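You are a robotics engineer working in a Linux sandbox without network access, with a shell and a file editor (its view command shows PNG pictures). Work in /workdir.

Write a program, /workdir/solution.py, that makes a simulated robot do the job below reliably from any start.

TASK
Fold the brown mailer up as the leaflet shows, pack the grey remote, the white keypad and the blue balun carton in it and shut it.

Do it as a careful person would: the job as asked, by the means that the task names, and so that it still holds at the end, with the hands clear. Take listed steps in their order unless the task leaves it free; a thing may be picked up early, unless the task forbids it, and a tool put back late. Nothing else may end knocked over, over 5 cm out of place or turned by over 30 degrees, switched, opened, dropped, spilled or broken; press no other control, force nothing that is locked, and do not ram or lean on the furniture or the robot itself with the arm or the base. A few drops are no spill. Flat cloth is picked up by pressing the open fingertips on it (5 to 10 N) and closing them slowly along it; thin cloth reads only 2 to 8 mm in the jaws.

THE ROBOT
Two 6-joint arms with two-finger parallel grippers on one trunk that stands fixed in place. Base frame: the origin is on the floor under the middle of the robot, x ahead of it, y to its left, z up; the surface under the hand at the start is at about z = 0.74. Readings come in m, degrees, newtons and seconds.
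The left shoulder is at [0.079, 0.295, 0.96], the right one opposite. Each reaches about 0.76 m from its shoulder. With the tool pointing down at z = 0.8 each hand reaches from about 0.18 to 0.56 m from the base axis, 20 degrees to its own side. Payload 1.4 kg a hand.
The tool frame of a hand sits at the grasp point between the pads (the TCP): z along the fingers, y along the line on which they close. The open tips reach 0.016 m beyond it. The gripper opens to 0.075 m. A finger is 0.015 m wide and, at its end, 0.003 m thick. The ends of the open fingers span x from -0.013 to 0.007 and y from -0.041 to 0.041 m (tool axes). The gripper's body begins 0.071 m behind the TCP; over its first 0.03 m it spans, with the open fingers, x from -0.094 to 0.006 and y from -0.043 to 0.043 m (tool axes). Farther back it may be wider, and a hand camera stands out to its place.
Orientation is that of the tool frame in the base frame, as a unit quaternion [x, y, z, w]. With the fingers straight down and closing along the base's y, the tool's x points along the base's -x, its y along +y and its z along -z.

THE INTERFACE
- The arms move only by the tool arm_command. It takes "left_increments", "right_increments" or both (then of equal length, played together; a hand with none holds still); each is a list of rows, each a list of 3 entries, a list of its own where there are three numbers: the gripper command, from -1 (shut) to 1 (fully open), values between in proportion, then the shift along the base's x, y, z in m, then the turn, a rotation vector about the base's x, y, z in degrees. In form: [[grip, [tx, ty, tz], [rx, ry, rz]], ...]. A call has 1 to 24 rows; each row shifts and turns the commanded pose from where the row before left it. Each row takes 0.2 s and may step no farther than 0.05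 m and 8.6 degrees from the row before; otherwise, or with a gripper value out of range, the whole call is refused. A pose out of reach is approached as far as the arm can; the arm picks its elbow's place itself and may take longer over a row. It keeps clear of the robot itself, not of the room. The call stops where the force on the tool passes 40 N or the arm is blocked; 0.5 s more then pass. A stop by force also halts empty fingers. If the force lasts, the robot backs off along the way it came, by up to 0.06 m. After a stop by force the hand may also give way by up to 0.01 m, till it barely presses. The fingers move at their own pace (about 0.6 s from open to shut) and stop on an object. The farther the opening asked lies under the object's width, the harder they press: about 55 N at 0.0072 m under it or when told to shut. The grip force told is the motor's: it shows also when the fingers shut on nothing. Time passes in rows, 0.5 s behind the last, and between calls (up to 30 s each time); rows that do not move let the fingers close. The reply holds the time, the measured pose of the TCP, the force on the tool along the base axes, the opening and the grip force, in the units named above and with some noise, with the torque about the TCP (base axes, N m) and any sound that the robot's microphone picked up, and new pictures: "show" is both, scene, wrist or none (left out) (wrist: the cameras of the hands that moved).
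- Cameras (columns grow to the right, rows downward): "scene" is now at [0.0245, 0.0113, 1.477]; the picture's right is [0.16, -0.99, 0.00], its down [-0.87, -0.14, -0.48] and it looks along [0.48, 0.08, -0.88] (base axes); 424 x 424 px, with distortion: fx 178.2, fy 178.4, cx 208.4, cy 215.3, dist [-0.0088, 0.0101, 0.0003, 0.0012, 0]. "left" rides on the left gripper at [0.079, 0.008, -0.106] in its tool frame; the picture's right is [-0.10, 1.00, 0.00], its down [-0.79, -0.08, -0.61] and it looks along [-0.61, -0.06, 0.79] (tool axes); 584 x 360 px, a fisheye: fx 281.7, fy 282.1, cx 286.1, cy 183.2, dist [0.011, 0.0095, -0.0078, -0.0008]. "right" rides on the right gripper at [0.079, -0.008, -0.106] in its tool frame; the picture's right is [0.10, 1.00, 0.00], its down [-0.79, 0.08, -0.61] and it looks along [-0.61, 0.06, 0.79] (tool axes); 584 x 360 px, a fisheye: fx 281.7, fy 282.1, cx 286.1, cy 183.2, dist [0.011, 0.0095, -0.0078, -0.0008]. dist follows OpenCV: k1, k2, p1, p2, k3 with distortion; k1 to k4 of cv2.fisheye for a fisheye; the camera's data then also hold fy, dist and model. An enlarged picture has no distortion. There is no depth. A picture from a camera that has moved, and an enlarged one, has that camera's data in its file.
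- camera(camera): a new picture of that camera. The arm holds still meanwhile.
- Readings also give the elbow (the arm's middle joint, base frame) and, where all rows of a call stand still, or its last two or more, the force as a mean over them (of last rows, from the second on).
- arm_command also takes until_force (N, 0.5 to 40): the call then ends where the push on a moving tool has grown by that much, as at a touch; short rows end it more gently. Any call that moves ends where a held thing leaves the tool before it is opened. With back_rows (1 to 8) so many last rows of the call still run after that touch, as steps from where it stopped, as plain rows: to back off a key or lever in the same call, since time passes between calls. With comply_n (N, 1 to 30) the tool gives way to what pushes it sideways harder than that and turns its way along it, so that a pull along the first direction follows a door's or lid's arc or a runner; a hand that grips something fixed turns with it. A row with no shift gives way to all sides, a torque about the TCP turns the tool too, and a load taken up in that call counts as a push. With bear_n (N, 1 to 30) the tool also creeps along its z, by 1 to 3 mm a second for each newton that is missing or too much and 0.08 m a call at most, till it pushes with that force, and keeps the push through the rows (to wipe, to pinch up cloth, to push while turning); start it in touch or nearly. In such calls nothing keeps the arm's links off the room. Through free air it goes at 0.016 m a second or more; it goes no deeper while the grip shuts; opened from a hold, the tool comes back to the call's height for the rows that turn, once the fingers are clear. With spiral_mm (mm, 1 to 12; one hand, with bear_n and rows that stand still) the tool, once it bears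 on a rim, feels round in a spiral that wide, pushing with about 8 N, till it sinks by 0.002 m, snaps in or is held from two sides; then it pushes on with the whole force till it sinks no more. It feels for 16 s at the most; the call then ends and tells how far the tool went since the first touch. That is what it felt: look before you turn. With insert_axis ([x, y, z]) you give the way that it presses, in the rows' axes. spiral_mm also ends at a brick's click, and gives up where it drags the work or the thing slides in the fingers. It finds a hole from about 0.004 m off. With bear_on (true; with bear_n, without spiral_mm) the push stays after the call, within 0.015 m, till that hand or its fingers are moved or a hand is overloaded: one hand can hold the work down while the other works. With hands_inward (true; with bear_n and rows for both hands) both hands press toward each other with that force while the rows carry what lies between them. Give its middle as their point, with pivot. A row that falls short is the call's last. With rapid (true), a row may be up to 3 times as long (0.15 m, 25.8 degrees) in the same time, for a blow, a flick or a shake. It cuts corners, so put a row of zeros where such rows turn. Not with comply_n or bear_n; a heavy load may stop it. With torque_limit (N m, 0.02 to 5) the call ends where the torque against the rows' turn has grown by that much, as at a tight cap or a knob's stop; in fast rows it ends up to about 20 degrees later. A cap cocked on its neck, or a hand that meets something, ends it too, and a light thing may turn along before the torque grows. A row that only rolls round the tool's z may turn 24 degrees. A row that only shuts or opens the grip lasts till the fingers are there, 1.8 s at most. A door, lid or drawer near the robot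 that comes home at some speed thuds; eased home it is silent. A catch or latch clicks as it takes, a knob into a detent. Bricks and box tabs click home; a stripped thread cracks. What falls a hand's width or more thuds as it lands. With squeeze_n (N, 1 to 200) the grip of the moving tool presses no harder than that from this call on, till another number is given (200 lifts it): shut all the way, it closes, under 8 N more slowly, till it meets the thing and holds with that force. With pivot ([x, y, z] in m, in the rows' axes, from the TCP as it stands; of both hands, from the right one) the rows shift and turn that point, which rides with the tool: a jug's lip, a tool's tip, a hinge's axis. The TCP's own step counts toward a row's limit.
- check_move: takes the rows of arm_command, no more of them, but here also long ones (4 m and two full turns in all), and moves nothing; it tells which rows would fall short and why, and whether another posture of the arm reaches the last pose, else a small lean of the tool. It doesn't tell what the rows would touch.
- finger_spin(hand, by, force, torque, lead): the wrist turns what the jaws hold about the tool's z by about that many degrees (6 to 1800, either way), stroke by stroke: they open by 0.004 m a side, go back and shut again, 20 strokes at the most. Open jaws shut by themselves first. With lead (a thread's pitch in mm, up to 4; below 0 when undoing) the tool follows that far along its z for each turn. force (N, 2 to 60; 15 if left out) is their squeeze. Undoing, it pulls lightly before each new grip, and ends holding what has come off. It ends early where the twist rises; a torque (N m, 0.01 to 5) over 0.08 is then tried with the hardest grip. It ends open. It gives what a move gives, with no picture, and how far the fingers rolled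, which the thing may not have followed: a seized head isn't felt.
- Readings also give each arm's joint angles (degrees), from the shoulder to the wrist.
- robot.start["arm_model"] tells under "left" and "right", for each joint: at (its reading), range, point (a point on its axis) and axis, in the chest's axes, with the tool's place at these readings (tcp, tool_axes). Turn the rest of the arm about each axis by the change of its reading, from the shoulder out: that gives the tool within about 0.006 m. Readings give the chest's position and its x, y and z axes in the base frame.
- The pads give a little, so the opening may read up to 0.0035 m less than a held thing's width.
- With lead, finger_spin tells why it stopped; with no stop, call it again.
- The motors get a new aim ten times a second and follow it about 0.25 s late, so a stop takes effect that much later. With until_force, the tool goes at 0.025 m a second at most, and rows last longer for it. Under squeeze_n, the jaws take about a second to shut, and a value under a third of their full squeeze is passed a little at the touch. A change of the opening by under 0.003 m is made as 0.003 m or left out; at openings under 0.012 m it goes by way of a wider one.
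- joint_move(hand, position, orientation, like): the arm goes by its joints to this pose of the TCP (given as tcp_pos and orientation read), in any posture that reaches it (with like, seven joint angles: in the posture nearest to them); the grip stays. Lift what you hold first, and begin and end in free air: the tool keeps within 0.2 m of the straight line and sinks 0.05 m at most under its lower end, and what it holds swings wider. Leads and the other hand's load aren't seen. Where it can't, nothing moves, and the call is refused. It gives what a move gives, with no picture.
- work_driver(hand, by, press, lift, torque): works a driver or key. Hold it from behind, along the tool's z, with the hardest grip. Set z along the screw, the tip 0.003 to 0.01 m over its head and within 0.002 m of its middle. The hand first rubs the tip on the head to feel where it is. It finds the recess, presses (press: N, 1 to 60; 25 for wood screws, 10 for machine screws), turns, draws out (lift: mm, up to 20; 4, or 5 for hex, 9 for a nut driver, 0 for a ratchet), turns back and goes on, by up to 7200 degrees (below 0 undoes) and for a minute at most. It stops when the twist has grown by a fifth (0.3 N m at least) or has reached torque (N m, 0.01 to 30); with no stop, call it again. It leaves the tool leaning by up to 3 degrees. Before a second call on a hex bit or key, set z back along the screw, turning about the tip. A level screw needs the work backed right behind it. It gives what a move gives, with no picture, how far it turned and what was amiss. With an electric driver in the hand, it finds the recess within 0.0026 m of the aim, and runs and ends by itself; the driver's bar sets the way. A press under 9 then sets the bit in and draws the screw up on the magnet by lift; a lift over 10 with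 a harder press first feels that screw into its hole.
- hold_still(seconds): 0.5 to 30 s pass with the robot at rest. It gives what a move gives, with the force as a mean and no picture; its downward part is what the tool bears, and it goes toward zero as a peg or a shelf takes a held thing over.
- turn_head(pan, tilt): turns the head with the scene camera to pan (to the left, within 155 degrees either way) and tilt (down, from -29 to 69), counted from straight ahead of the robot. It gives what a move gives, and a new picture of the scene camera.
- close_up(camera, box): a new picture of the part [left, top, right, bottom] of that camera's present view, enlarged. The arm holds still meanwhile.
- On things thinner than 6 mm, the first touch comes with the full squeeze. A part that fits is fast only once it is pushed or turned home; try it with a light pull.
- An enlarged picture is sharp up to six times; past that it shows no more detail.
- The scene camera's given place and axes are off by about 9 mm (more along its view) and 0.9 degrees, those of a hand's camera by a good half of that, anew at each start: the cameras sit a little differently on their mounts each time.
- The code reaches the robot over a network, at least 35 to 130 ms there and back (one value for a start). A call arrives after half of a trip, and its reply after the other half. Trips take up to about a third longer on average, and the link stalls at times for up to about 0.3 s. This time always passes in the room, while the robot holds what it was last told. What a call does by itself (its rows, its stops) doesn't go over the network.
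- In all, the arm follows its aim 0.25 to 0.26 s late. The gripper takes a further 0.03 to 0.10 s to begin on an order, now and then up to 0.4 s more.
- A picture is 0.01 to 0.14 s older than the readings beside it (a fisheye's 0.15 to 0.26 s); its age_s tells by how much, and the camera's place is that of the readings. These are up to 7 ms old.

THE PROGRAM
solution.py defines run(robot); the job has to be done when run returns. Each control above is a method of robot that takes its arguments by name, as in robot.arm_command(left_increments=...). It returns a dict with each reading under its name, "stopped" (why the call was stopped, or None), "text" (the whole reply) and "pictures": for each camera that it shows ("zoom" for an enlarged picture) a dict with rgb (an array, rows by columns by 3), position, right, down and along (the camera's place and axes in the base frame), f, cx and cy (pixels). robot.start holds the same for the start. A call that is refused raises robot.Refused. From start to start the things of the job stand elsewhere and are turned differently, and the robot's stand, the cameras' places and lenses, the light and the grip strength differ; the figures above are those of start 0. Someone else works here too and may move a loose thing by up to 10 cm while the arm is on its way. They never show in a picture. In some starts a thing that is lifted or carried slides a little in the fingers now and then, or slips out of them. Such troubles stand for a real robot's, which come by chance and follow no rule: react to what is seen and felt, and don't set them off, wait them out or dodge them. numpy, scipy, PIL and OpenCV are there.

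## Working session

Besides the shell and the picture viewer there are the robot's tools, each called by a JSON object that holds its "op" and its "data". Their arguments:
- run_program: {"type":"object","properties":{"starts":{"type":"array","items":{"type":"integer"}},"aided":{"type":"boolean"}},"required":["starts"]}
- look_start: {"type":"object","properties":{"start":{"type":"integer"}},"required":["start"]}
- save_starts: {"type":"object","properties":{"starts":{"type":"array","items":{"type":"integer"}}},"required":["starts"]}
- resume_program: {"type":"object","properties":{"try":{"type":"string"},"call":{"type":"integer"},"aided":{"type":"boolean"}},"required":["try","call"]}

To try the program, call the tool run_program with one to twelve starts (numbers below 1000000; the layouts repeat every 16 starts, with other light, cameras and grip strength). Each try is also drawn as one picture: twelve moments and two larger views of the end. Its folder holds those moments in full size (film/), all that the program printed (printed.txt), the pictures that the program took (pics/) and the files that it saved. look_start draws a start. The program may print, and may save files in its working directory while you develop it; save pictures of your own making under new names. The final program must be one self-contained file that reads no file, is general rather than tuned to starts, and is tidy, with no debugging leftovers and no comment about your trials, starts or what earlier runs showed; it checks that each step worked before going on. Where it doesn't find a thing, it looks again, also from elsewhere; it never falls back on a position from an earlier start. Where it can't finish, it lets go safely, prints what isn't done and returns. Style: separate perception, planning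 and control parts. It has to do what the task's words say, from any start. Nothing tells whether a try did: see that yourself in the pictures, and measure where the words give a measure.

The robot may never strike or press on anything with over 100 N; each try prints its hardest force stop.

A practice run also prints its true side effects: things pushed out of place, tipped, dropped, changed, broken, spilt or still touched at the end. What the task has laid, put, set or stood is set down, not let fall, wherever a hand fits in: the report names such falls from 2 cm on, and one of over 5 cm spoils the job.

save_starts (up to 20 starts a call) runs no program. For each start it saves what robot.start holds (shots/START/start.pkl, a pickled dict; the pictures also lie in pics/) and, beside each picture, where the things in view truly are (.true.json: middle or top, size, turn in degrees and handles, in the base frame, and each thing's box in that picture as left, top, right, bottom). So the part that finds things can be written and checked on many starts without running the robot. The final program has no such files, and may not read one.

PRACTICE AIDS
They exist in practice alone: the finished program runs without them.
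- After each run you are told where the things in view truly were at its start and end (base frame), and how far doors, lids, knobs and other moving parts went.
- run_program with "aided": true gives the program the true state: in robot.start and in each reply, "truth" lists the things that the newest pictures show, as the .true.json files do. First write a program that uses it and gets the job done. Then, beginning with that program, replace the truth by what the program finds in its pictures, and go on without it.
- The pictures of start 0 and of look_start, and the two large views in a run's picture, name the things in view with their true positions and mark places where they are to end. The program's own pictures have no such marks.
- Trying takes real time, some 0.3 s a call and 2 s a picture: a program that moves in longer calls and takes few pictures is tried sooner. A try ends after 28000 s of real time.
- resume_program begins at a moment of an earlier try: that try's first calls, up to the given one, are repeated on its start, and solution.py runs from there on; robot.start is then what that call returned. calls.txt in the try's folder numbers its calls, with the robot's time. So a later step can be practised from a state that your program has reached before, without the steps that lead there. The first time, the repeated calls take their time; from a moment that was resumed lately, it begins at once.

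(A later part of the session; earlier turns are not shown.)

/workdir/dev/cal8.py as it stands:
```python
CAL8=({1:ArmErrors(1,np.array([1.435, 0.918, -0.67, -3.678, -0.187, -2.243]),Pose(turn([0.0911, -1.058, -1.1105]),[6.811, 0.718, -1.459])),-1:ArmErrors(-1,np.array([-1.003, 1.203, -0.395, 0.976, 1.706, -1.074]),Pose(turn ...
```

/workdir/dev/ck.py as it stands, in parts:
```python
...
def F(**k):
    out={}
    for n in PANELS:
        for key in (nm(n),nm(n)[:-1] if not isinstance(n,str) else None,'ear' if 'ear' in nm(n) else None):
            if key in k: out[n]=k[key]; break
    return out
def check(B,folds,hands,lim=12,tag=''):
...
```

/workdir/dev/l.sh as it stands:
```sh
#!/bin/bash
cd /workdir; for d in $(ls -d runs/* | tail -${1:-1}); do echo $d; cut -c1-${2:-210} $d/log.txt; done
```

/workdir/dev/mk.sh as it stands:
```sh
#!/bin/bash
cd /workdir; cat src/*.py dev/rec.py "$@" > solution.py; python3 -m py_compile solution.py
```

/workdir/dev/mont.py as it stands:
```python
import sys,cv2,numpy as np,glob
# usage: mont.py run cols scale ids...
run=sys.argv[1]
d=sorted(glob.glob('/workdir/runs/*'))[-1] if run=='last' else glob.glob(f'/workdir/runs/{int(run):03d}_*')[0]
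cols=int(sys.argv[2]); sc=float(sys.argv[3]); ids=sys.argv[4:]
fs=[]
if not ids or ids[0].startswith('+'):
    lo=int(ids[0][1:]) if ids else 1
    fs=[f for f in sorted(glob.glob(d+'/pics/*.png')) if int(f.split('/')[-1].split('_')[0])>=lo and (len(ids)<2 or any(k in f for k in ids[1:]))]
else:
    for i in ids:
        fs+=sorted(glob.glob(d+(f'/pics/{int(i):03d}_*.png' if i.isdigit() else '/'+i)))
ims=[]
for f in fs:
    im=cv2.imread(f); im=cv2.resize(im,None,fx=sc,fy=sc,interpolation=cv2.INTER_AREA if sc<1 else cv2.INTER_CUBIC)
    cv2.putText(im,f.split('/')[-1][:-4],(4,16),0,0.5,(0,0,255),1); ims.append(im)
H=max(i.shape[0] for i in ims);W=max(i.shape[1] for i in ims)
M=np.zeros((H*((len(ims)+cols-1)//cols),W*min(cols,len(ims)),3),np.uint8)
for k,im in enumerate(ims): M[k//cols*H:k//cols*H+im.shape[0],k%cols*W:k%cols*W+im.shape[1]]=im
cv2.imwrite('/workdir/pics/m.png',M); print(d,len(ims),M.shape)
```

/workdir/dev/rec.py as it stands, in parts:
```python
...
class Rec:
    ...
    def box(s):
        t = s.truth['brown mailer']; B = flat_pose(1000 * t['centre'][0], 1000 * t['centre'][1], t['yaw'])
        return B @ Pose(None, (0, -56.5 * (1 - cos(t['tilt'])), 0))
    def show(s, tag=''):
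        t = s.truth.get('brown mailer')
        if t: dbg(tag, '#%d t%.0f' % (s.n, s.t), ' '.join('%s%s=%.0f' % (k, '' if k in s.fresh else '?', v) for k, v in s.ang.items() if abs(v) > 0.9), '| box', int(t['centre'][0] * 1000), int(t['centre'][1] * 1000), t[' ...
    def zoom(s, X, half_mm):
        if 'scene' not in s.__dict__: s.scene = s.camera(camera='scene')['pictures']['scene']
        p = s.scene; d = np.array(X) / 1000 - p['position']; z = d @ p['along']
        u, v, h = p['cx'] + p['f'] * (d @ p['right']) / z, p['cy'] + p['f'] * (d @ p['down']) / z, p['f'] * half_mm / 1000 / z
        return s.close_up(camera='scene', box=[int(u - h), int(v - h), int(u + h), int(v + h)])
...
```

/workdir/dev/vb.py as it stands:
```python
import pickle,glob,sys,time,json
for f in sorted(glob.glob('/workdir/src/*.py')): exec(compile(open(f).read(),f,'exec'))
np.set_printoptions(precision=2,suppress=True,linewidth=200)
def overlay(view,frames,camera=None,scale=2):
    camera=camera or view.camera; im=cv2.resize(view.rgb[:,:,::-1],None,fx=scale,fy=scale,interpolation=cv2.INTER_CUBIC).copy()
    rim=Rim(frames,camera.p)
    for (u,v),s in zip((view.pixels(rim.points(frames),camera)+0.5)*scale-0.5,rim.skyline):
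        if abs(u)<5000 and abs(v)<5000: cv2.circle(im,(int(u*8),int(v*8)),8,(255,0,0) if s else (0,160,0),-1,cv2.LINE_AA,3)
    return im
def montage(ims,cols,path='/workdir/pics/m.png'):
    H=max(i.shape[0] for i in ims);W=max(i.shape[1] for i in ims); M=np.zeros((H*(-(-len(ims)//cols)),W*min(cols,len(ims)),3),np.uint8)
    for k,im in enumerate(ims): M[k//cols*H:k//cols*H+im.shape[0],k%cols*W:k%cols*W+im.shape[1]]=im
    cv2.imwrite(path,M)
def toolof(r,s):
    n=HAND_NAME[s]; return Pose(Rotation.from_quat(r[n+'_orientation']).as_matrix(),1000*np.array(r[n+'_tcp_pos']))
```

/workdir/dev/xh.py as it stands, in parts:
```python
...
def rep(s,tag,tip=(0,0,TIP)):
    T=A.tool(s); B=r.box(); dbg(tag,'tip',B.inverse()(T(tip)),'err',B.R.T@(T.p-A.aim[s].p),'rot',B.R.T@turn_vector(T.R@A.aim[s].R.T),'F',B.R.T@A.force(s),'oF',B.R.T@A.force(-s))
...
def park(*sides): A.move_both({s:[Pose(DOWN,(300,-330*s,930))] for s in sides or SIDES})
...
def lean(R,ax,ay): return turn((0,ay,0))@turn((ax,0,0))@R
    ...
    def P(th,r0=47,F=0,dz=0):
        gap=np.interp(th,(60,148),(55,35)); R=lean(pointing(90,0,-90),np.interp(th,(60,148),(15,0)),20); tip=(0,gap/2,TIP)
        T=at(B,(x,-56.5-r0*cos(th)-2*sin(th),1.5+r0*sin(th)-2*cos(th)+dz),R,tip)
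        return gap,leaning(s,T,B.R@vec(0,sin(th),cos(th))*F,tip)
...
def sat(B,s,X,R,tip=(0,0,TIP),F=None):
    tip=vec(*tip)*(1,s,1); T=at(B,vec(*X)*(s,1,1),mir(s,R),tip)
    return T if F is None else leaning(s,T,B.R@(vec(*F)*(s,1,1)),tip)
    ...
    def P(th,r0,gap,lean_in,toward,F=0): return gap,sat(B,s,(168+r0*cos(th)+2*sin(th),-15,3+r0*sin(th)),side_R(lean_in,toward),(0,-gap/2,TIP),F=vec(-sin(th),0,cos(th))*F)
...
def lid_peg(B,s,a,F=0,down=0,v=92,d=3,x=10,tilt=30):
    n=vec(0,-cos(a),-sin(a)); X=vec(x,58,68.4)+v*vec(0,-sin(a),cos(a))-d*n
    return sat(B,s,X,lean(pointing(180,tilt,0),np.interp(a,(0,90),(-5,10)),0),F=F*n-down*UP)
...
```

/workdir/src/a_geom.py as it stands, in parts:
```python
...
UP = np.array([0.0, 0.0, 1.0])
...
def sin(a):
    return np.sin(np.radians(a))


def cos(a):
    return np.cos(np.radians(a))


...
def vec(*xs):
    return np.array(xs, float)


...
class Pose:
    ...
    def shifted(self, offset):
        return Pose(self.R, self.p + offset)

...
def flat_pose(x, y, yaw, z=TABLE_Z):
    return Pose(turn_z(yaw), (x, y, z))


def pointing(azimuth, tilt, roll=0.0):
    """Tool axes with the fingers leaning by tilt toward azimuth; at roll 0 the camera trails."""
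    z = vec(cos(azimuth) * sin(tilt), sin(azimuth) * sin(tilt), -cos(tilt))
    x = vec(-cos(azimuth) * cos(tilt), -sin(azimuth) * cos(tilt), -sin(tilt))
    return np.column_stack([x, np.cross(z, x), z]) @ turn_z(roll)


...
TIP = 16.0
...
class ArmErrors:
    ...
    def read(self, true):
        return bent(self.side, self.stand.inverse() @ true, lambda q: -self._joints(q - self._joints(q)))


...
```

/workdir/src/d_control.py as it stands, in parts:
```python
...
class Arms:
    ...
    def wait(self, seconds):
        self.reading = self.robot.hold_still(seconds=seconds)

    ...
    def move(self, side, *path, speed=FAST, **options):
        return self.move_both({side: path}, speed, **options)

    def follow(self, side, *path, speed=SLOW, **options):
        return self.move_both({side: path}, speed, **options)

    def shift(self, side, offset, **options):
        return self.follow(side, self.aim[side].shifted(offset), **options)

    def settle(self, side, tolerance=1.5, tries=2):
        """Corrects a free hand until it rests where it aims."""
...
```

{"op": "resume_program", "data": {"try": "079_start8", "call": 351, "aided": true}}

```text
start 8: the program ran to its end; ended at 743 s after 66 calls; force stops 0; side effects: spares keypad was dropped, not set down; white keypad was let fall 7 cm into its place; picture: runs/080_start8/film.png
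truly, at the start (base frame, m): brown mailer middle [0.404, -0.056, 0.741], turned -81.0 degrees; grey remote middle [0.433, 0.285, 0.748], turned -63.0 degrees; brown mailer inside top [0.408, -0.055, 0.743], turned -81.0 degrees; white keypad middle [0.31, -0.368, 0.748], turned 151.0 degrees; blue balun carton middle [0.486, -0.356, 0.748], turned 136.0 degrees; brown mailer left front ear middle [0.298, 0.049, 0.741], turned to -0.0 degrees (shut 90.0, open 0.0); brown mailer right front ear middle [0.334, -0.188, 0.741], turned to -0.0 degrees (shut 90.0, open 0.0); brown mailer left outer wall middle [0.384, 0.075, 0.741], turned to -0.0 degrees (shut 90.0, open 0.0); brown mailer left wall top middle [0.378, 0.111, 0.741], turned to 0.0 degrees (shut 90.0, open 0.0); brown mailer front wall middle [0.315, -0.069, 0.741], turned to 0.0 degrees (shut 90.0, open 0.0); brown mailer right wall top middle [0.429, -0.223, 0.741], turned to 0.0 degrees (shut 90.0, open 0.0); brown mailer right inner wall middle [0.435, -0.259, 0.741], turned to 0.0 degrees (shut 90.0, open 0.0); brown mailer left inner wall middle [0.372, 0.147, 0.741], turned to 0.0 degrees (shut 90.0, open 0.0); brown mailer right outer wall middle [0.424, -0.186, 0.741], turned to -0.0 degrees (shut 90.0, open 0.0); brown mailer left back ear middle [0.473, 0.076, 0.741], turned to 0.0 degrees (shut 90.0, open 0.0); brown mailer right back ear middle [0.509, -0.161, 0.741], turned to 0.0 degrees (shut 90.0, open 0.0)
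truly, at the end (base frame, m): brown mailer middle [0.391, -0.017, 0.741], turned -90.0 degrees; grey remote middle [0.403, -0.015, 0.751], turned -179.0 degrees; brown mailer inside top [0.395, -0.017, 0.743], turned -90.0 degrees; white keypad middle [0.354, -0.293, 0.748], turned 146.0 degrees; blue balun carton middle [0.486, -0.356, 0.748], turned 136.0 degrees; brown mailer right lid wing middle [0.425, -0.106, 0.864], turned to 87.2 degrees (shut 90.0, open 0.0); brown mailer right wall top middle [0.391, -0.112, 0.809], turned to 88.6 degrees (shut 90.0, open 0.0); brown mailer right outer wall middle [0.391, -0.116, 0.775], turned to 89.6 degrees (shut 90.0, open 0.0); brown mailer right inner wall middle [0.391, -0.109, 0.776], turned to 90.8 degrees (shut 90.0, open 0.0); brown mailer right back ear middle [0.422, -0.113, 0.774], turned to 89.5 degrees (shut 90.0, open 0.0); brown mailer left wall top middle [0.392, 0.078, 0.809], turned to 83.9 degrees (shut 90.0, open 0.0); brown mailer left lid wing middle [0.427, 0.067, 0.864], turned to 95.4 degrees (shut 90.0, open 0.0); brown mailer left outer wall middle [0.392, 0.081, 0.775], turned to 89.6 degrees (shut 90.0, open 0.0); brown mailer left inner wall middle [0.392, 0.074, 0.776], turned to 95.4 degrees (shut 90.0, open 0.0); brown mailer left back ear middle [0.424, 0.078, 0.774], turned to 89.5 degrees (shut 90.0, open 0.0); brown mailer tuck flap middle [0.423, -0.018, 0.912], turned to 103.9 degrees (shut 90.0, open 0.0)
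truly, parts that move: brown mailer left front ear turns from 90 (shut) to 0 (open) degrees: -0 at the start, -0 to -0 on the way, -0 at the end; brown mailer right front ear turns from 90 (shut) to 0 (open) degrees: -0 at the start, -0 to 89.5 on the way, 89.5 at the end; brown mailer left outer wall turns from 90 (shut) to 0 (open) degrees: -0 at the start, -0 to 89.6 on the way, 89.6 at the end; brown mailer left wall top turns from 90 (shut) to 0 (open) degrees: 0 at the start, 0 to 84.8 on the way, 83.9 at the end; brown mailer front wall turns from 90 (shut) to 0 (open) degrees: 0 at the start, 0 to 89.5 on the way, 89.3 at the end; brown mailer right wall top turns from 90 (shut) to 0 (open) degrees: 0 at the start, 0 to 88.6 on the way, 88.6 at the end; brown mailer right inner wall turns from 90 (shut) to 0 (open) degrees: 0 at the start, 0 to 91.3 on the way, 90.8 at the end; brown mailer left inner wall turns from 90 (shut) to 0 (open) degrees: 0 at the start, 0 to 95.4 on the way, 95.4 at the end
```

```bash
cd /workdir; dev/l.sh | sed -E 's/(fear|bear|outer|inner|top|front|back)[LR]?\??=[0-9]+ //g' | grep -v '^ tip'
```

```text
runs/080_start8
13 15 r48 f7.7 #8 t638 wingL=5 tuck=13 | box 386 -16 -92.0 
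33 23 r47 f9.6 #9 t639 wingL=6 lid=2 tuck=17 | box 385 -15 -92.0 
41 34 r46 f11.0 #10 t640 wingL=6 lid=2 tuck=28 | box 386 -15 -93.0 
52 49 r46 f11.5 #11 t641 wingL=6 lid=2 tuck=46 | box 386 -15 -93.0 
67 69 r45 f11.2 #12 t642 wingL=6 lid=2 tuck=70 | box 386 -15 -93.0 
87 94 r50 f9.8 #13 t643 wingL=4 lid=3 tuck=97 | box 387 -16 -92.0 
112 119 r48 f8.3 #14 t644 wingL=4 lid=2 tuck=123 | box 387 -17 -91.0 
137 144 r48 f7.0 #15 t645 wingL=2 lid=2 tuck=147 | box 388 -18 -90.0 
 #16 t646 wingL=1 lid=2 tuck=157 | box 390 -18 -90.0 
squeezed 8.0 #17 t647 wingL=2 lid=1 tuck=172 | box 387 -17 -91.0 
 #18 t658 wingL=2 lid=1 tuck=172 | box 387 -17 -91.0 
out #19 t661 wingL=2 lid=1 tuck=104 | box 388 -17 -90.0 
tuck done #22 t669 wingL=4 lid?=1 tuck=104 | box 388 -17 -90.0 
pinched 1.9 #29 t679 wingL?=4 lid=1 tuck?=104 | box 387 -17 -91.0 
120 #35 t688 wingL=118 tuck=104 | box 388 -18 -91.0 
175 #36 t689 wingL=165 lid=-5 tuck=104 | box 388 -19 -92.0 
end tip [-57.4  55.7 123.8] err [ 4.3 -4.1 -3.1] rot [-0.3  0.7 -1.6] F [-3.  -4.6  4.6] oF [0.1 1.1 0.6]
 #37 t694 wingL=165 lid=-6 tuck=104 | box 388 -19 -92.0 
out #38 t697 wingL=95 lid?=-6 tuck?=104 | box 390 -19 -91.0 
free #42 t705 wingL=95 lid?=-1 tuck=104 | box 390 -18 -91.0 
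pinched 1.9 #50 t716 wingL=95 lid=-1 tuck?=104 | box 389 -19 -91.0 
120 #57 t726 wingL?=95 tuck=104 wingR=113 | box 389 -18 -91.0 
175 #58 t727 wingL?=95 lid=-7 tuck=104 wingR=151 | box 390 -17 -90.0 
end tip [ 60.8  55.7 121.2] err [-0.9 -4.  -5.4] rot [-1.  -0.3  1.1] F [ 3.1 -5.2  4.9] oF [1.1 3.  1.9]
 #59 t732 wingL?=95 lid=-8 tuck=104 wingR=151 | box 390 -17 -90.0 
out #60 t735 wingL?=95 lid?=-8 tuck?=104 wingR=87 | box 391 -17 -90.0 
wings done #61 t737 wingL=95 lid=-1 tuck?=104 wingR?=87 | box 391 -17 -90.0 
free #64 t743 wingL=95 lid?=-1 tuck=104 wingR=87 | box 391 -17 -90.0 
```

```bash
cd /workdir; sed -n '320,334p' runs/079_start8/calls.txt | cut -c1-200; echo; sed -n '320,334p' runs/080_start8/calls.txt | cut -c1-200; head -c 600 runs/080_start8/printed.txt; ls runs/080_start8
```

```text
320 579.6 s arm_command
321 580.7 s hold_still
322 581.5 s arm_command
323 582.5 s hold_still
324 583.7 s arm_command
325 585.6 s arm_command
326 589.6 s arm_command
327 590.7 s hold_still
328 592.9 s arm_command
329 593.8 s arm_command
330 596.4 s arm_command
331 599.6 s arm_command
332 603.0 s arm_command
333 604.1 s hold_still
334 604.8 s arm_command

320 579.6 s arm_command
321 580.7 s hold_still
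322 581.5 s arm_command
323 582.5 s hold_still
324 583.7 s arm_command
325 585.6 s arm_command
326 587.9 s arm_command
327 588.9 s hold_still
328 591.2 s arm_command
329 592.4 s arm_command
330 595.0 s arm_command
331 597.6 s arm_command
332 599.8 s arm_command
333 600.8 s hold_still
334 601.6 s arm_command
calls.txt
film
film.png
log.txt
pics
printed.txt
rec.pkl
solution.py
```

```bash
cd /workdir; cat > dev/x5.py <<'E'
def body():
    s=1; B=r.box(); P=lambda *a,**k: lid_peg(B,s,*a,**k)
    A.move(s,0,P(0,v=140,d=30,x=150),P(0,v=135,d=16)); A.settle(s); A.follow(s,P(0,d=10))
    for a in (10,20,30,40,50,55,60,65,70,80,90,94):
        A.follow(s,P(a,2.5,2.5),speed=40); r.show(a); rep(s,'')
        if a in (55,94): r.zoom(B((0,0,70)),150)
    A.wait(3); r.show(); A.shift(s,UP*70); r.show('up'); park(s); r.show('end'); r.zoom(B((0,0,70)),150)
E
dev/mk.sh dev/cal8.py dev/xh.py dev/x5.py
```

```text
(no output)
```

{"op": "resume_program", "data": {"try": "080_start8", "call": 415, "aided": true}}

```text
start 8: the program ran to its end; ended at 774 s after 23 calls; force stops 1, the hardest at 43 N; side effects: none; picture: runs/081_start8/film.png
truly, at the start (base frame, m): brown mailer middle [0.404, -0.056, 0.741], turned -81.0 degrees; grey remote middle [0.433, 0.285, 0.748], turned -63.0 degrees; brown mailer inside top [0.408, -0.055, 0.743], turned -81.0 degrees; white keypad middle [0.31, -0.368, 0.748], turned 151.0 degrees; blue balun carton middle [0.486, -0.356, 0.748], turned 136.0 degrees; brown mailer left front ear middle [0.298, 0.049, 0.741], turned to -0.0 degrees (shut 90.0, open 0.0); brown mailer right front ear middle [0.334, -0.188, 0.741], turned to -0.0 degrees (shut 90.0, open 0.0); brown mailer left outer wall middle [0.384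, 0.075, 0.741], turned to -0.0 degrees (shut 90.0, open 0.0); brown mailer left wall top middle [0.378, 0.111, 0.741], turned to 0.0 degrees (shut 90.0, open 0.0); brown mailer front wall middle [0.315, -0.069, 0.741], turned to 0.0 degrees (shut 90.0, open 0.0); brown mailer right wall top middle [0.429, -0.223, 0.741], turned to 0.0 degrees (shut 90.0, open 0.0); brown mailer right inner wall middle [0.435, -0.259, 0.741], turned to 0.0 degrees (shut 90.0, open 0.0); brown mailer left inner wall middle [0.372, 0.147, 0.741], turned to 0.0 degrees (shut 90.0, open 0.0); brown mailer right outer wall middle [0.424, -0.186, 0.741], turned to -0.0 degrees (shut 90.0, open 0.0); brown mailer left back ear middle [0.473, 0.076, 0.741], turned to 0.0 degrees (shut 90.0, open 0.0); brown mailer right back ear middle [0.509, -0.161, 0.741], turned to 0.0 degrees (shut 90.0, open 0.0)
truly, at the end (base frame, m): brown mailer middle [0.301, -0.009, 0.741], turned -100.0 degrees; white keypad middle [0.354, -0.293, 0.748], turned 146.0 degrees; blue balun carton middle [0.486, -0.356, 0.748], turned 136.0 degrees; brown mailer right lid wing middle [0.292, -0.097, 0.841], turned to 87.3 degrees (shut 90.0, open 0.0); brown mailer right wall top middle [0.284, -0.102, 0.809], turned to 88.1 degrees (shut 90.0, open 0.0); brown mailer right outer wall middle [0.283, -0.106, 0.775], turned to 89.6 degrees (shut 90.0, open 0.0); brown mailer left lid wing middle [0.322, 0.073, 0.841], turned to 95.1 degrees (shut 90.0, open 0.0); brown mailer left wall top middle [0.317, 0.085, 0.809], turned to 83.5 degrees (shut 90.0, open 0.0); brown mailer right inner wall middle [0.284, -0.099, 0.776], turned to 91.3 degrees (shut 90.0, open 0.0); brown mailer left outer wall middle [0.318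, 0.088, 0.775], turned to 89.6 degrees (shut 90.0, open 0.0); brown mailer left inner wall middle [0.317, 0.081, 0.776], turned to 95.8 degrees (shut 90.0, open 0.0); brown mailer lid middle [0.328, -0.014, 0.854], turned to 34.2 degrees (shut 90.0, open 0.0); brown mailer tuck flap middle [0.274, -0.004, 0.883], turned to 92.0 degrees (shut 90.0, open 0.0); brown mailer back wall middle [0.357, -0.019, 0.775], turned to 89.0 degrees (shut 90.0, open 0.0); brown mailer front wall middle [0.244, 0.001, 0.775], turned to 88.9 degrees (shut 90.0, open 0.0); leaflet middle [0.69, -0.416, 0.873], turned -101.0 degrees
truly, parts that move: brown mailer left front ear turns from 90 (shut) to 0 (open) degrees: -0 at the start, -0 to 89.5 on the way, 89.5 at the end; brown mailer right front ear turns from 90 (shut) to 0 (open) degrees: -0 at the start, -0 to -0 on the way, -0 at the end; brown mailer left outer wall turns from 90 (shut) to 0 (open) degrees: -0 at the start, -0 to 89.6 on the way, 89.6 at the end; brown mailer left wall top turns from 90 (shut) to 0 (open) degrees: 0 at the start, 0 to 84.8 on the way, 83.5 at the end; brown mailer front wall turns from 90 (shut) to 0 (open) degrees: 0 at the start, 0 to 89.5 on the way, 88.9 at the end; brown mailer right wall top turns from 90 (shut) to 0 (open) degrees: 0 at the start, 0 to 88.6 on the way, 88.1 at the end; brown mailer right inner wall turns from 90 (shut) to 0 (open) degrees: 0 at the start, 0 to 91.3 on the way, 91.3 at the end; brown mailer left inner wall turns from 90 (shut) to 0 (open) degrees: 0 at the start, 0 to 95.8 on the way, 95.8 at the end
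```

```bash
cd /workdir; dev/l.sh | sed -E 's/(fear|bear|outer|inner|top|back)[LR]?\??=[0-9]+ //g; s/rot.*\] F/F/; s/oF.*//'; python3 dev/mont.py last 3 0.8 +3
```

```text
runs/081_start8
  NOTE 2 right hand out of reach, approached as far as the arm can : row 13 (row 13: joint 4 at its end (1 is at the shoulder); short by 0.011 m and 4.0 degrees)
10 #5 t753 wingR=87 wingL=95 tuck=104 front=89 lid=3 | box 378 -17 -93.0 
 tip [  6.5  52.5 157.9] err [-1.9  0.5  0.8] F [-2.9  8.3  1.8] 
20 #6 t754 wingR=87 wingL=95 tuck=104 front=89 lid=4 | box 363 -17 -96.0 
 tip [  5.7  51.4 154.9] err [-0.3 -0.3  1.9] F [-3.3  7.   1.4] 
30 #7 t755 wingR=87 wingL=95 tuck=104 front=89 lid=5 | box 350 -16 -97.0 
 tip [  5.8  51.3 149.4] err [-0.9  1.   3.1] F [-3.   6.2  0.7] 
40 #8 t756 wingR=87 wingL=95 tuck=104 front=89 lid=5 | box 335 -15 -100.0 
 tip [  4.1  53.  139.3] err [-1.1  0.4  2.1] F [-4.   6.2  0.6] 
50 #9 t758 wingR=87 wingL=95 tuck=104 front=89 lid=5 | box 320 -12 -101.0 
 tip [  5.2  57.8 128. ] err [-1.7  1.   2. ] F [-3.6  5.7  0.3] 
55 #10 t759 wingR=87 wingL=95 tuck=104 front=89 lid=5 | box 311 -11 -101.0 
 tip [  5.4  61.6 122. ] err [-1.8  0.5  2.3] F [-2.9  5.3  0.3] 
60 #13 t760 wingR=87 wingL=95 tuck=104 front=89 lid=6 | box 306 -10 -101.0 
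 tip [  5.7  62.9 115.8] err [-2.5  0.7  2.7] F [-4.   5.2  1.3] 
65 #14 t761 wingR=87 wingL=95 tuck=104 front=89 lid=8 | box 304 -10 -101.0 
 tip [  5.2  61.6 112.1] err [-3.4  1.2  6. ] F [-2.4  3.5  8.3] 
70 #15 t762 wingR=87 wingL=95 tuck=104 front=89 lid=14 | box 304 -10 -101.0 
 tip [  6.6  51.3 108.4] err [-2.8 -5.9  9.6] F [ 1.2 -0.9 18.4] 
80 #16 t763 wingR=88 wingL=95 tuck=104 front=89 lid=49 | box 309 -11 -101.0 tilt 24
 tip [ 4.8 64.4 98.6] err [-5.4 10.2 15. ] F [ 3.8  2.1 15.5] 
90 #17 t764 wingR=88 wingL=95 tuck=94 front=89 lid=66 | box 311 -11 -101.0 tilt 27
 tip [ 5.7 69.7 84.4] err [-5.3 17.  16.5] F [ 5.3  0.1 27.9] 
  STOP 18 stopped in row 1 (right hand): the force on the tool passed its limit at 43 N (the reading
94 #18 t765 wingR=87 wingL=95 tuck=92 front=88 lid=34 | box 301 -9 -100.0 
 tip [ 5.8 76.9 85.3] err [0. 0. 0.] F [ 1.  -0.3  2. ] 
 #20 t768 wingR=87 wingL=95 tuck=92 front=89 lid=34 | box 301 -9 -100.0 
up #21 t770 wingR=87 wingL=95 tuck=92 front=89 lid=34 | box 301 -9 -100.0 
end #22 t773 wingR=87 wingL=95 tuck=92 front?=89 lid=34 | box 301 -9 -100.0 
/workdir/runs/081_start8 4 (678, 1017, 3)
```

View /workdir/pics/m.png

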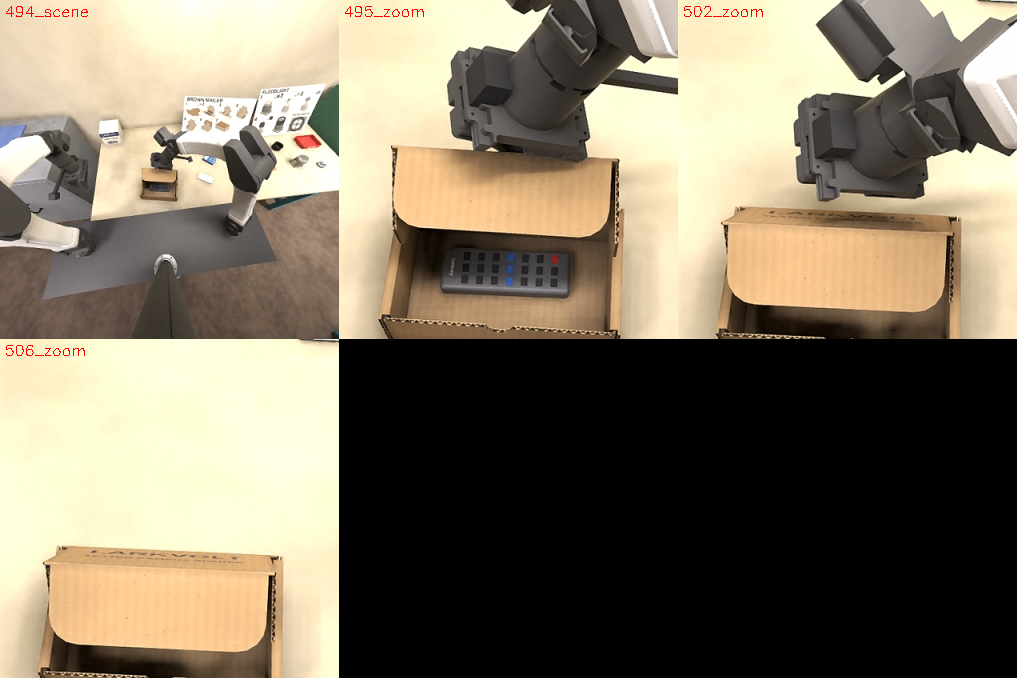

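```bash
cd /workdir; cat >> dev/xh.py <<'E'
def straddle(B,s,a,down=0,gap=40,tuck=112,lift=0,wide=None,x=5,tilt=35):
    be=np.interp(a,(0,60,90),(-4,20,20)); ga=180-tuck; phi=be-(a-ga/2); rb=max(8,(gap-4)*sin(90-ga/2-phi)/sin(ga)) if a<=66 else 28
    X=vec(x,58,68.4)+(109.4-rb)*vec(0,-sin(a),cos(a))+2*vec(0,cos(a),sin(a))+lift*UP; g=wide or gap
    R=lean(pointing(180,tilt,0),be,0); k=np.sign(R[1,1])
    return g,sat(B,s,X,R,(0,k*g/2,TIP),F=-down*UP)
E
cat > dev/t9.py <<'E'
exec(open('/workdir/dev/ck.py').read()); exec(open('/workdir/dev/xh.py').read())
base=dict(front=88,back=88,ear=90,outer=90,top=88,inner=92,tuck=112,wing=95)
s=1; B=flat_pose(390,-10,-90)
check(B,F(**base),{s:straddle(B,s,0,lift=30)})
for a in (0,15,30,45,60,66,80,90):
    check(B,F(**base,lid=a-2),{s:straddle(B,s,a,wide=60 if a>66 else None)},tag=a)
E
python3 dev/t9.py; cat > dev/x5.py <<'E'
def body():
    s=1; B=r.box(); P=lambda *a,**k: straddle(B,s,*a,**k)
    A.move(s,*P(0,lift=32,x=200),P(0,lift=32)[1].shifted(B.R[:,1]*5)); A.settle(s); A.follow(s,P(0)[1].shifted(B.R[:,1]*3))
    for a,f in ((0,8),(8,8),(16,7),(24,6),(32,5),(40,4),(48,4),(54,4),(60,4),(66,4)):
        A.follow(s,*P(a,f),speed=40); r.show(a); rep(s,'')
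        if a in (54,): r.zoom(B((0,0,70)),150)
    for a,f in ((68,3),(80,4),(90,5),(90,12)):
        A.follow(s,*P(a,f,wide=60),speed=40); r.show(a); rep(s,'')
    r.zoom(B((0,0,70)),150)
    A.wait(3); r.show(); A.shift(s,UP*70); r.show('up'); park(s); r.show('end'); r.zoom(B((0,0,70)),150)
E
dev/mk.sh dev/cal8.py dev/xh.py dev/x5.py
```

```text
 | R q[ 30  34  70  60  58 -55]
0 | R q[ 30  34  77  53  58 -55] tip/lid:-0 tip/tuck:-0 finger/lid:1 finger/tuck:1
15 | R q[ 32  25  93  40  62 -53] tip/lid:-1 tip/tuck:-0 finger/lid:-0 finger/tuck:-0
30 | R q[ 35  19 107  27  66 -51] tip/lid:-0 tip/tuck:-0 finger/lid:1 finger/tuck:2
45 | R q[ 38  15 118  14  71 -50] tip/lid:-0 tip/tuck:-0 finger/lid:2
60 | R q[ 41  14 128   1  76 -50] tip/lid:-1 tip/tuck:1 finger/lid:5
66 | R q[ 42  14 129  -1  76 -50] tip/lid:-0 tip/tuck:2
80 | R q[ 44  14 135  -7  78 -48] tip/lid:-0
90 | R q[ 45  17 136 -11  78 -47] tip/lid:-1
```

{"op": "resume_program", "data": {"try": "080_start8", "call": 415, "aided": true}}

```text
start 8: the program ran to its end; ended at 775 s after 27 calls; force stops 0; side effects: spares keypad was dropped, not set down; white keypad was let fall 7 cm into its place; picture: runs/082_start8/film.png
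truly, at the start (base frame, m): brown mailer middle [0.404, -0.056, 0.741], turned -81.0 degrees; grey remote middle [0.433, 0.285, 0.748], turned -63.0 degrees; brown mailer inside top [0.408, -0.055, 0.743], turned -81.0 degrees; white keypad middle [0.31, -0.368, 0.748], turned 151.0 degrees; blue balun carton middle [0.486, -0.356, 0.748], turned 136.0 degrees; brown mailer left front ear middle [0.298, 0.049, 0.741], turned to -0.0 degrees (shut 90.0, open 0.0); brown mailer right front ear middle [0.334, -0.188, 0.741], turned to -0.0 degrees (shut 90.0, open 0.0); brown mailer left outer wall middle [0.384, 0.075, 0.741], turned to -0.0 degrees (shut 90.0, open 0.0); brown mailer left wall top middle [0.378, 0.111, 0.741], turned to 0.0 degrees (shut 90.0, open 0.0); brown mailer front wall middle [0.315, -0.069, 0.741], turned to 0.0 degrees (shut 90.0, open 0.0); brown mailer right wall top middle [0.429, -0.223, 0.741], turned to 0.0 degrees (shut 90.0, open 0.0); brown mailer right inner wall middle [0.435, -0.259, 0.741], turned to 0.0 degrees (shut 90.0, open 0.0); brown mailer left inner wall middle [0.372, 0.147, 0.741], turned to 0.0 degrees (shut 90.0, open 0.0); brown mailer right outer wall middle [0.424, -0.186, 0.741], turned to -0.0 degrees (shut 90.0, open 0.0); brown mailer left back ear middle [0.473, 0.076, 0.741], turned to 0.0 degrees (shut 90.0, open 0.0); brown mailer right back ear middle [0.509, -0.161, 0.741], turned to 0.0 degrees (shut 90.0, open 0.0)
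truly, at the end (base frame, m): brown mailer middle [0.393, -0.014, 0.741], turned -89.0 degrees; grey remote middle [0.405, -0.012, 0.751], turned -178.0 degrees; brown mailer inside top [0.397, -0.014, 0.743], turned -89.0 degrees; white keypad middle [0.354, -0.293, 0.748], turned 146.0 degrees; blue balun carton middle [0.486, -0.356, 0.748], turned 136.0 degrees; brown mailer right wall top middle [0.395, -0.11, 0.809], turned to 88.6 degrees (shut 90.0, open 0.0); brown mailer right lid wing middle [0.428, -0.102, 0.864], turned to 87.1 degrees (shut 90.0, open 0.0); brown mailer right front ear middle [0.363, -0.11, 0.774], turned to 89.5 degrees (shut 90.0, open 0.0); brown mailer right outer wall middle [0.395, -0.113, 0.775], turned to 89.6 degrees (shut 90.0, open 0.0); brown mailer right inner wall middle [0.395, -0.106, 0.776], turned to 90.8 degrees (shut 90.0, open 0.0); brown mailer left wall top middle [0.391, 0.081, 0.809], turned to 83.9 degrees (shut 90.0, open 0.0); brown mailer right back ear middle [0.426, -0.109, 0.774], turned to 89.5 degrees (shut 90.0, open 0.0); brown mailer left lid wing middle [0.425, 0.071, 0.864], turned to 95.1 degrees (shut 90.0, open 0.0); brown mailer left front ear middle [0.359, 0.08, 0.774], turned to 89.5 degrees (shut 90.0, open 0.0); brown mailer left outer wall middle [0.391, 0.084, 0.775], turned to 89.6 degrees (shut 90.0, open 0.0); brown mailer left inner wall middle [0.391, 0.077, 0.776], turned to 95.4 degrees (shut 90.0, open 0.0)
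truly, parts that move: brown mailer left front ear turns from 90 (shut) to 0 (open) degrees: -0 at the start, -0 to 89.5 on the way, 89.5 at the end; brown mailer right front ear turns from 90 (shut) to 0 (open) degrees: -0 at the start, -0 to 89.5 on the way, 89.5 at the end; brown mailer left outer wall turns from 90 (shut) to 0 (open) degrees: -0 at the start, -0 to 89.6 on the way, 89.6 at the end; brown mailer left wall top turns from 90 (shut) to 0 (open) degrees: 0 at the start, 0 to 83.9 on the way, 83.9 at the end; brown mailer front wall turns from 90 (shut) to 0 (open) degrees: 0 at the start, 0 to 89.4 on the way, 89.4 at the end; brown mailer right wall top turns from 90 (shut) to 0 (open) degrees: 0 at the start, 0 to 88.6 on the way, 88.6 at the end; brown mailer right inner wall turns from 90 (shut) to 0 (open) degrees: 0 at the start, 0 to 90.8 on the way, 90.8 at the end; brown mailer left inner wall turns from 90 (shut) to 0 (open) degrees: 0 at the start, 0 to 95.4 on the way, 95.4 at the end
```

```bash
cd /workdir; dev/l.sh | sed -E 's/(fear|bear|outer|inner|top|back)[LR]?\??=[0-9]+ //g; s/rot.*\] F/F/; s/oF.*//'; python3 dev/mont.py last 3 0.8 +3
```

```text
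runs/082_start8
0 #7 t754 wingR=87 wingL=95 tuck=109 lid=-1 front=89 | box 391 -13 -90.0 tilt 12
 tip [  6.9  71.2 171.6] err [-7.7 30.5 16.4] F [ 3.3  6.3 15.3] 
8 #8 t755 wingR=87 wingL=95 tuck=111 lid=-1 front=89 | box 391 -13 -90.0 tilt 9
 tip [  6.7  63.  170.9] err [-7.9 35.9 20.1] F [ 6.   4.5 16.1] 
16 #9 t756 wingR=87 wingL=95 tuck=115 lid=-1 front=89 | box 390 -13 -90.0 tilt 8
 tip [  5.9  58.5 169.1] err [-8.2 42.1 23.4] F [ 5.6  3.8 17.4] 
24 #10 t756 wingR=87 wingL=95 tuck=147 front=89 | box 390 -13 -90.0 tilt 4
 tip [  4.9  25.4 149.8] err [-8.5 21.2 10.8] F [-0.4 -1.1  3. ] 
32 #11 t758 wingR=87 wingL=95 tuck=132 front=89 | box 390 -14 -90.0 
 tip [ 13.5 -11.5 128.1] err [ 1.2 -4.9 -2.6] F [-1.9  5.1  0.4] 
40 #12 t758 wingR=87 wingL=95 tuck=122 front=89 | box 390 -14 -90.0 
 tip [ 12.7 -18.4 119.7] err [ 1.3 -4.4 -2.5] F [-1.7  5.2  0.3] 
48 #13 t759 wingR=87 wingL=95 tuck=112 front=89 | box 392 -14 -89.0 
 tip [ 13.3 -25.8 109.4] err [ 2.1 -2.7 -2.6] F [-1.5  5.2 -1. ] 
54 #14 t760 wingR=87 wingL=95 tuck=104 front=89 | box 393 -14 -89.0 
 tip [ 12.6 -29.5 101.6] err [ 1.5 -1.3 -2.5] F [-1.4  6.1 -1.2] 
60 #17 t762 wingR=87 wingL?=95 tuck=104 front=89 | box 393 -14 -89.0 
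 tip [ 12.2 -33.1  93.7] err [ 1.2 -1.5 -2.2] F [-1.7  4.7 -1.2] 
66 #18 t762 wingR=87 wingL?=95 tuck=104 front=89 | box 393 -14 -89.0 
 tip [ 12.8 -35.2  86.3] err [ 1.8 -1.5 -2. ] F [0.6 1.1 3.4] 
68 #19 t763 wingR=87 wingL?=95 tuck=104 front=89 | box 393 -14 -89.0 
 tip [ 11.6 -51.4  84.8] err [ 1.7 -0.6 -1.9] F [-2.6  5.2 -0.6] 
80 #20 t765 wingR=87 wingL?=95 tuck=104 front=89 | box 393 -14 -89.0 
 tip [ 12.5 -59.6  66.7] err [ 1.8 -2.6 -2.6] F [0.5 0.2 2.2] 
90 #21 t766 wingR=87 wingL?=95 tuck?=104 front=89 | box 393 -14 -89.0 
 tip [ 13.3 -62.6  51.6] err [ 1.7 -2.7 -2.5] F [1.2 0.4 2.4] 
90 #22 t766 wingR=87 wingL?=95 tuck?=104 front=89 | box 393 -14 -89.0 
 tip [ 18.6 -68.   45. ] err [ 0.7  0.4 -1.5] F [ 0.2 -1.   1.6] 
 #24 t770 wingR=87 wingL?=95 tuck?=104 front=89 | box 393 -14 -89.0 
up #25 t772 wingR=87 wingL=95 tuck=104 front=89 | box 393 -14 -89.0 
end #26 t775 wingR=87 wingL=95 tuck?=104 front?=89 | box 393 -14 -89.0 
/workdir/runs/082_start8 4 (678, 1017, 3)
```

View /workdir/pics/m.png

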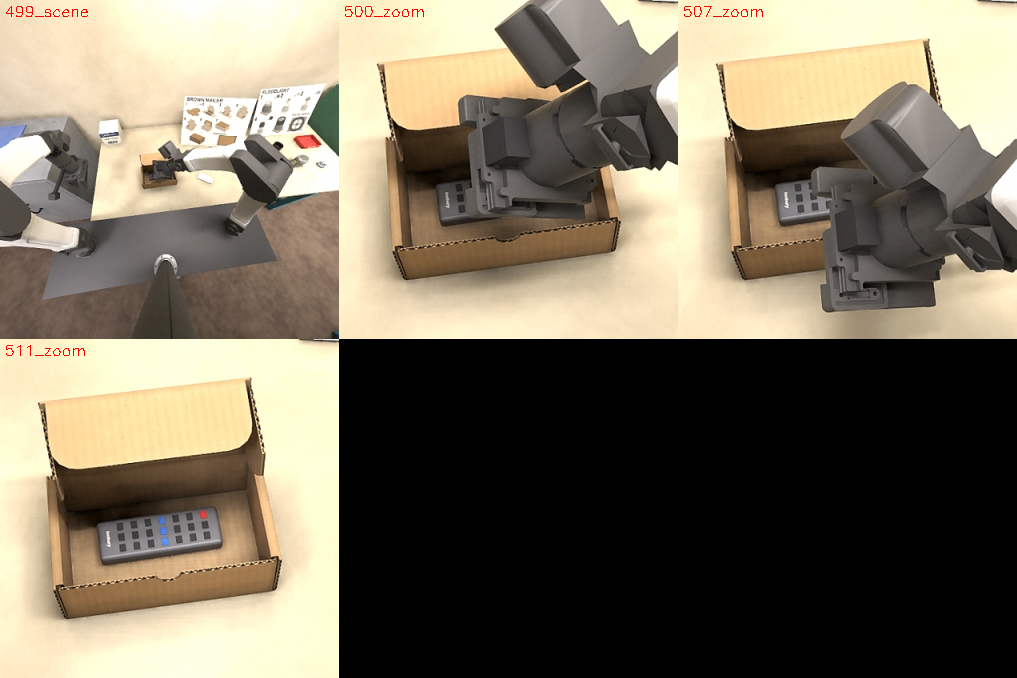

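```bash
cd /workdir; cat >> dev/xh.py <<'E'
def straddle(B,s,a,down=0,gap=36,tuck=104,lift=0,wide=None,x=5,tilt=35,back=0,fwd=0):
    be=np.interp(a,(0,60,90),(-14,20,20)); ga=180-tuck; phi=be-(a-ga/2); rb=(gap-4)*sin(90-ga/2-phi)/sin(ga) if a<=66 else 26
    X=vec(x,58+back,68.4)+(109.4-rb)*vec(0,-sin(a),cos(a))+2*vec(0,cos(a),sin(a))+(lift+3)*UP; g=wide or gap
    R=lean(pointing(180,tilt,0),be,0); k=np.sign(R[1,1])
    return g,sat(B,s,X,R,(0,k*g/2,TIP),F=vec(0,-fwd,-down))
E
cat > dev/x5.py <<'E'
def body():
    s=1; B=r.box(); P=lambda *a,**k: straddle(B,s,*a,**k)
    A.move(s,*P(0,lift=36,x=200,back=14,wide=50),P(0,lift=36,back=14,wide=50)[1]); A.settle(s); A.follow(s,P(0,back=14,wide=50)[1]); r.show('seat'); rep(s,'')
    for a,f,h,g in ((0,3,1,36),(0,6,2.5,36),(8,7,2.5,36),(16,7,1,36),(24,6,0,36),(32,5,0,36),(40,4,0,36),(48,4,0,31),(54,4,0,31),(60,4,0,31),(66,4,0,31)):
        A.follow(s,*P(a,f,fwd=h,wide=g,back=(g-36)/2),speed=40); r.show(a); rep(s,'')
        if a in (54,): r.zoom(B((0,0,70)),150)
    for a,f in ((68,3),(80,4),(90,5),(90,12)):
        A.follow(s,*P(a,f,wide=60),speed=40); r.show(a); rep(s,'')
    r.zoom(B((0,0,70)),150)
    A.wait(3); r.show(); A.shift(s,UP*70); r.show('up'); park(s); r.show('end'); r.zoom(B((0,0,70)),150)
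E
dev/mk.sh dev/cal8.py dev/xh.py dev/x5.py
```

```text
(no output)
```

{"op": "resume_program", "data": {"try": "080_start8", "call": 415, "aided": true}}

```text
start 8: the program ran to its end; ended at 776 s after 26 calls; force stops 0; side effects: none; picture: runs/083_start8/film.png
truly, at the start (base frame, m): brown mailer middle [0.404, -0.056, 0.741], turned -81.0 degrees; grey remote middle [0.433, 0.285, 0.748], turned -63.0 degrees; brown mailer inside top [0.408, -0.055, 0.743], turned -81.0 degrees; white keypad middle [0.31, -0.368, 0.748], turned 151.0 degrees; blue balun carton middle [0.486, -0.356, 0.748], turned 136.0 degrees; brown mailer left front ear middle [0.298, 0.049, 0.741], turned to -0.0 degrees (shut 90.0, open 0.0); brown mailer right front ear middle [0.334, -0.188, 0.741], turned to -0.0 degrees (shut 90.0, open 0.0); brown mailer left outer wall middle [0.384, 0.075, 0.741], turned to -0.0 degrees (shut 90.0, open 0.0); brown mailer left wall top middle [0.378, 0.111, 0.741], turned to 0.0 degrees (shut 90.0, open 0.0); brown mailer front wall middle [0.315, -0.069, 0.741], turned to 0.0 degrees (shut 90.0, open 0.0); brown mailer right wall top middle [0.429, -0.223, 0.741], turned to 0.0 degrees (shut 90.0, open 0.0); brown mailer right inner wall middle [0.435, -0.259, 0.741], turned to 0.0 degrees (shut 90.0, open 0.0); brown mailer left inner wall middle [0.372, 0.147, 0.741], turned to 0.0 degrees (shut 90.0, open 0.0); brown mailer right outer wall middle [0.424, -0.186, 0.741], turned to -0.0 degrees (shut 90.0, open 0.0); brown mailer left back ear middle [0.473, 0.076, 0.741], turned to 0.0 degrees (shut 90.0, open 0.0); brown mailer right back ear middle [0.509, -0.161, 0.741], turned to 0.0 degrees (shut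 90.0, open 0.0)
truly, at the end (base frame, m): brown mailer middle [0.4, 0.051, 0.741], turned -71.0 degrees; grey remote middle [0.411, 0.057, 0.751], turned -159.0 degrees; brown mailer inside top [0.404, 0.052, 0.743], turned -71.0 degrees; white keypad middle [0.354, -0.293, 0.748], turned 146.0 degrees; blue balun carton middle [0.486, -0.356, 0.748], turned 136.0 degrees; brown mailer left lid wing middle [0.401, 0.141, 0.863], turned to 95.2 degrees (shut 90.0, open 0.0); brown mailer left wall top middle [0.368, 0.14, 0.809], turned to 83.9 degrees (shut 90.0, open 0.0); brown mailer left outer wall middle [0.367, 0.143, 0.775], turned to 89.6 degrees (shut 90.0, open 0.0); brown mailer left inner wall middle [0.37, 0.137, 0.776], turned to 95.4 degrees (shut 90.0, open 0.0); brown mailer left front ear middle [0.339, 0.13, 0.774], turned to 89.5 degrees (shut 90.0, open 0.0); brown mailer tuck flap middle [0.425, 0.059, 0.91], turned to 104.2 degrees (shut 90.0, open 0.0); brown mailer lid middle [0.453, 0.069, 0.863], turned to 1.7 degrees (shut 90.0, open 0.0); brown mailer right front ear middle [0.402, -0.05, 0.774], turned to 89.5 degrees (shut 90.0, open 0.0); brown mailer right wall top middle [0.432, -0.039, 0.809], turned to 88.6 degrees (shut 90.0, open 0.0); brown mailer back wall middle [0.454, 0.069, 0.775], turned to 89.5 degrees (shut 90.0, open 0.0); brown mailer front wall middle [0.347, 0.032, 0.775], turned to 89.3 degrees (shut 90.0, open 0.0)
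truly, parts that move: brown mailer left front ear turns from 90 (shut) to 0 (open) degrees: -0 at the start, -0 to 89.5 on the way, 89.5 at the end; brown mailer right front ear turns from 90 (shut) to 0 (open) degrees: -0 at the start, -0 to 89.5 on the way, 89.5 at the end; brown mailer left outer wall turns from 90 (shut) to 0 (open) degrees: -0 at the start, -0 to 89.6 on the way, 89.6 at the end; brown mailer left wall top turns from 90 (shut) to 0 (open) degrees: 0 at the start, 0 to 83.9 on the way, 83.9 at the end; brown mailer front wall turns from 90 (shut) to 0 (open) degrees: 0 at the start, 0 to 89.3 on the way, 89.3 at the end; brown mailer right wall top turns from 90 (shut) to 0 (open) degrees: 0 at the start, 0 to 88.6 on the way, 88.6 at the end; brown mailer right inner wall turns from 90 (shut) to 0 (open) degrees: 0 at the start, 0 to 90.8 on the way, 90.8 at the end; brown mailer left inner wall turns from 90 (shut) to 0 (open) degrees: 0 at the start, 0 to 95.4 on the way, 95.4 at the end
```

```bash
cd /workdir; dev/l.sh | sed -E 's/(fear|bear|outer|inner|top|back)[LR]?\??=[0-9]+ //g; s/rot.*\] F/F/; s/oF.*//'; python3 dev/mont.py last 3 0.8 +3
```

```text
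runs/083_start8
  NOTE 2 right hand out of reach, approached as far as the arm can : row 10 (row 10: joint 4 at its end (1 is at the shoulder); short by 0.006 m and 2.0 degrees)
seat #4 t752 wingR=87 wingL=95 tuck=104 front=89 | box 401 47 -71.0 
 tip [ 78.1  16.3 175.3] err [0.  1.3 3.8] F [ 1.3 -8.6 -0.8] 
0 #5 t753 wingR=87 wingL=95 tuck=104 lid=1 front=89 | box 400 51 -71.0 
 tip [ 80.3   5.3 169.2] err [-0.7  0.1  2. ] F [ 1.4 10.3  2.1] 
0 #6 t754 wingR=87 wingL=95 tuck=104 lid=2 front=89 | box 400 51 -71.0 
 tip [ 81.   -0.2 163.7] err [-0.7 -1.8 -1.1] F [0.1 8.7 1.7] 
8 #7 t755 wingR=87 wingL=95 tuck=104 lid=2 front=89 | box 400 51 -71.0 
 tip [ 76.4 -15.9 162.3] err [-1.3 -3.5  2.2] F [0.6 7.7 0.1] 
16 #8 t756 wingR=87 wingL=95 tuck=104 lid=2 front=89 | box 400 51 -71.0 
 tip [ 73.  -22.7 155.9] err [-2.  -0.8  1.5] F [-0.3  7.8  1. ] 
24 #9 t757 wingR=87 wingL=95 tuck=104 lid=2 front=89 | box 400 51 -71.0 
 tip [ 70.7 -36.3 149.1] err [-0.7 -5.   0.8] F [-0.4  6.6  0.5] 
32 #10 t758 wingR=87 wingL=95 tuck=104 lid=2 front=89 | box 400 51 -71.0 
 tip [ 65.7 -46.2 141.1] err [-1.6 -5.1  0.4] F [-0.1  5.6 -0.3] 
40 #11 t759 wingR=87 wingL=95 tuck=104 lid=2 front=89 | box 400 51 -71.0 
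 tip [ 62.8 -53.5 132.6] err [-0.9 -4.1  0.7] F [-0.4  5.2  0.3] 
48 #12 t760 wingR=87 wingL=95 tuck=104 lid=2 front=89 | box 400 51 -71.0 
 tip [ 60.5 -60.7 122.5] err [-0.7 -3.7  0.9] F [-0.4  5.5 -0.8] 
54 #13 t761 wingR=87 wingL=95 tuck=104 lid=2 front=89 | box 400 51 -71.0 
 tip [ 58.8 -64.8 114.6] err [-0.7 -3.   1.4] F [-1.2  4.8 -1.4] 
60 #16 t762 wingR=87 wingL?=95 tuck=104 lid=2 front=89 | box 400 51 -71.0 
 tip [ 57.7 -68.8 105.1] err [-0.5 -3.   0.8] F [-0.7  4.6 -1. ] 
66 #17 t763 wingR=87 wingL?=95 tuck=104 lid=2 front=89 | box 400 51 -71.0 
 tip [ 56.8 -68.9  98.2] err [-0.6 -0.9  2.1] F [ 0.2 -0.2  2.8] 
68 #18 t764 wingR=87 wingL?=95 tuck=104 lid=2 front=89 | box 400 51 -71.0 
 tip [ 52.  -82.5  91.8] err [-0.1 -1.5  1.3] F [-0.5  4.6 -1.3] 
80 #19 t766 wingR=87 wingL?=95 tuck=104 lid=2 front=89 | box 400 51 -71.0 
 tip [ 50.3 -89.9  75. ] err [-0.5 -2.5  2.3] F [1.8 0.6 3. ] 
90 #20 t766 wingR=87 wingL?=95 tuck=104 lid=2 front=89 | box 400 51 -71.0 
 tip [ 49.9 -93.3  58.4] err [-0.8 -2.8  1.1] F [0.7 0.2 2.9] 
90 #21 t767 wingR=87 wingL?=95 tuck=104 lid=2 front=89 | box 400 51 -71.0 
 tip [  53.1 -100.9   51.3] err [-1.  -0.4  1.8] F [ 0.8 -3.5  1.4] 
 #23 t771 wingR=87 wingL?=95 tuck=104 lid=2 front=89 | box 400 51 -71.0 
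up #24 t773 wingR=87 wingL=95 tuck=104 lid=2 front=89 | box 400 51 -71.0 
end #25 t776 wingR?=87 wingL=95 tuck=104 lid=2 front?=89 | box 400 51 -71.0 
/workdir/runs/083_start8 4 (678, 1017, 3)
```

```bash
cd /workdir; python3 - <<'E'
s=open('dev/x5.py').read()
s=s.replace("A.move(s,*P(0,lift=36,x=200,back=14,wide=50),P(0,lift=36,back=14,wide=50)[1]); A.settle(s);","A.move(s,*P(40,lift=75,back=-30,wide=50)); A.settle(s); A.follow(s,P(0,lift=38,back=14,wide=50)[1]); A.settle(s); r.show('over'); rep(s,''); assert abs(r.box().yaw-B.yaw)<3;")
open('dev/x5.py','w').write(s)
E
dev/mk.sh dev/cal8.py dev/xh.py dev/x5.py
```

```text
(no output)
```

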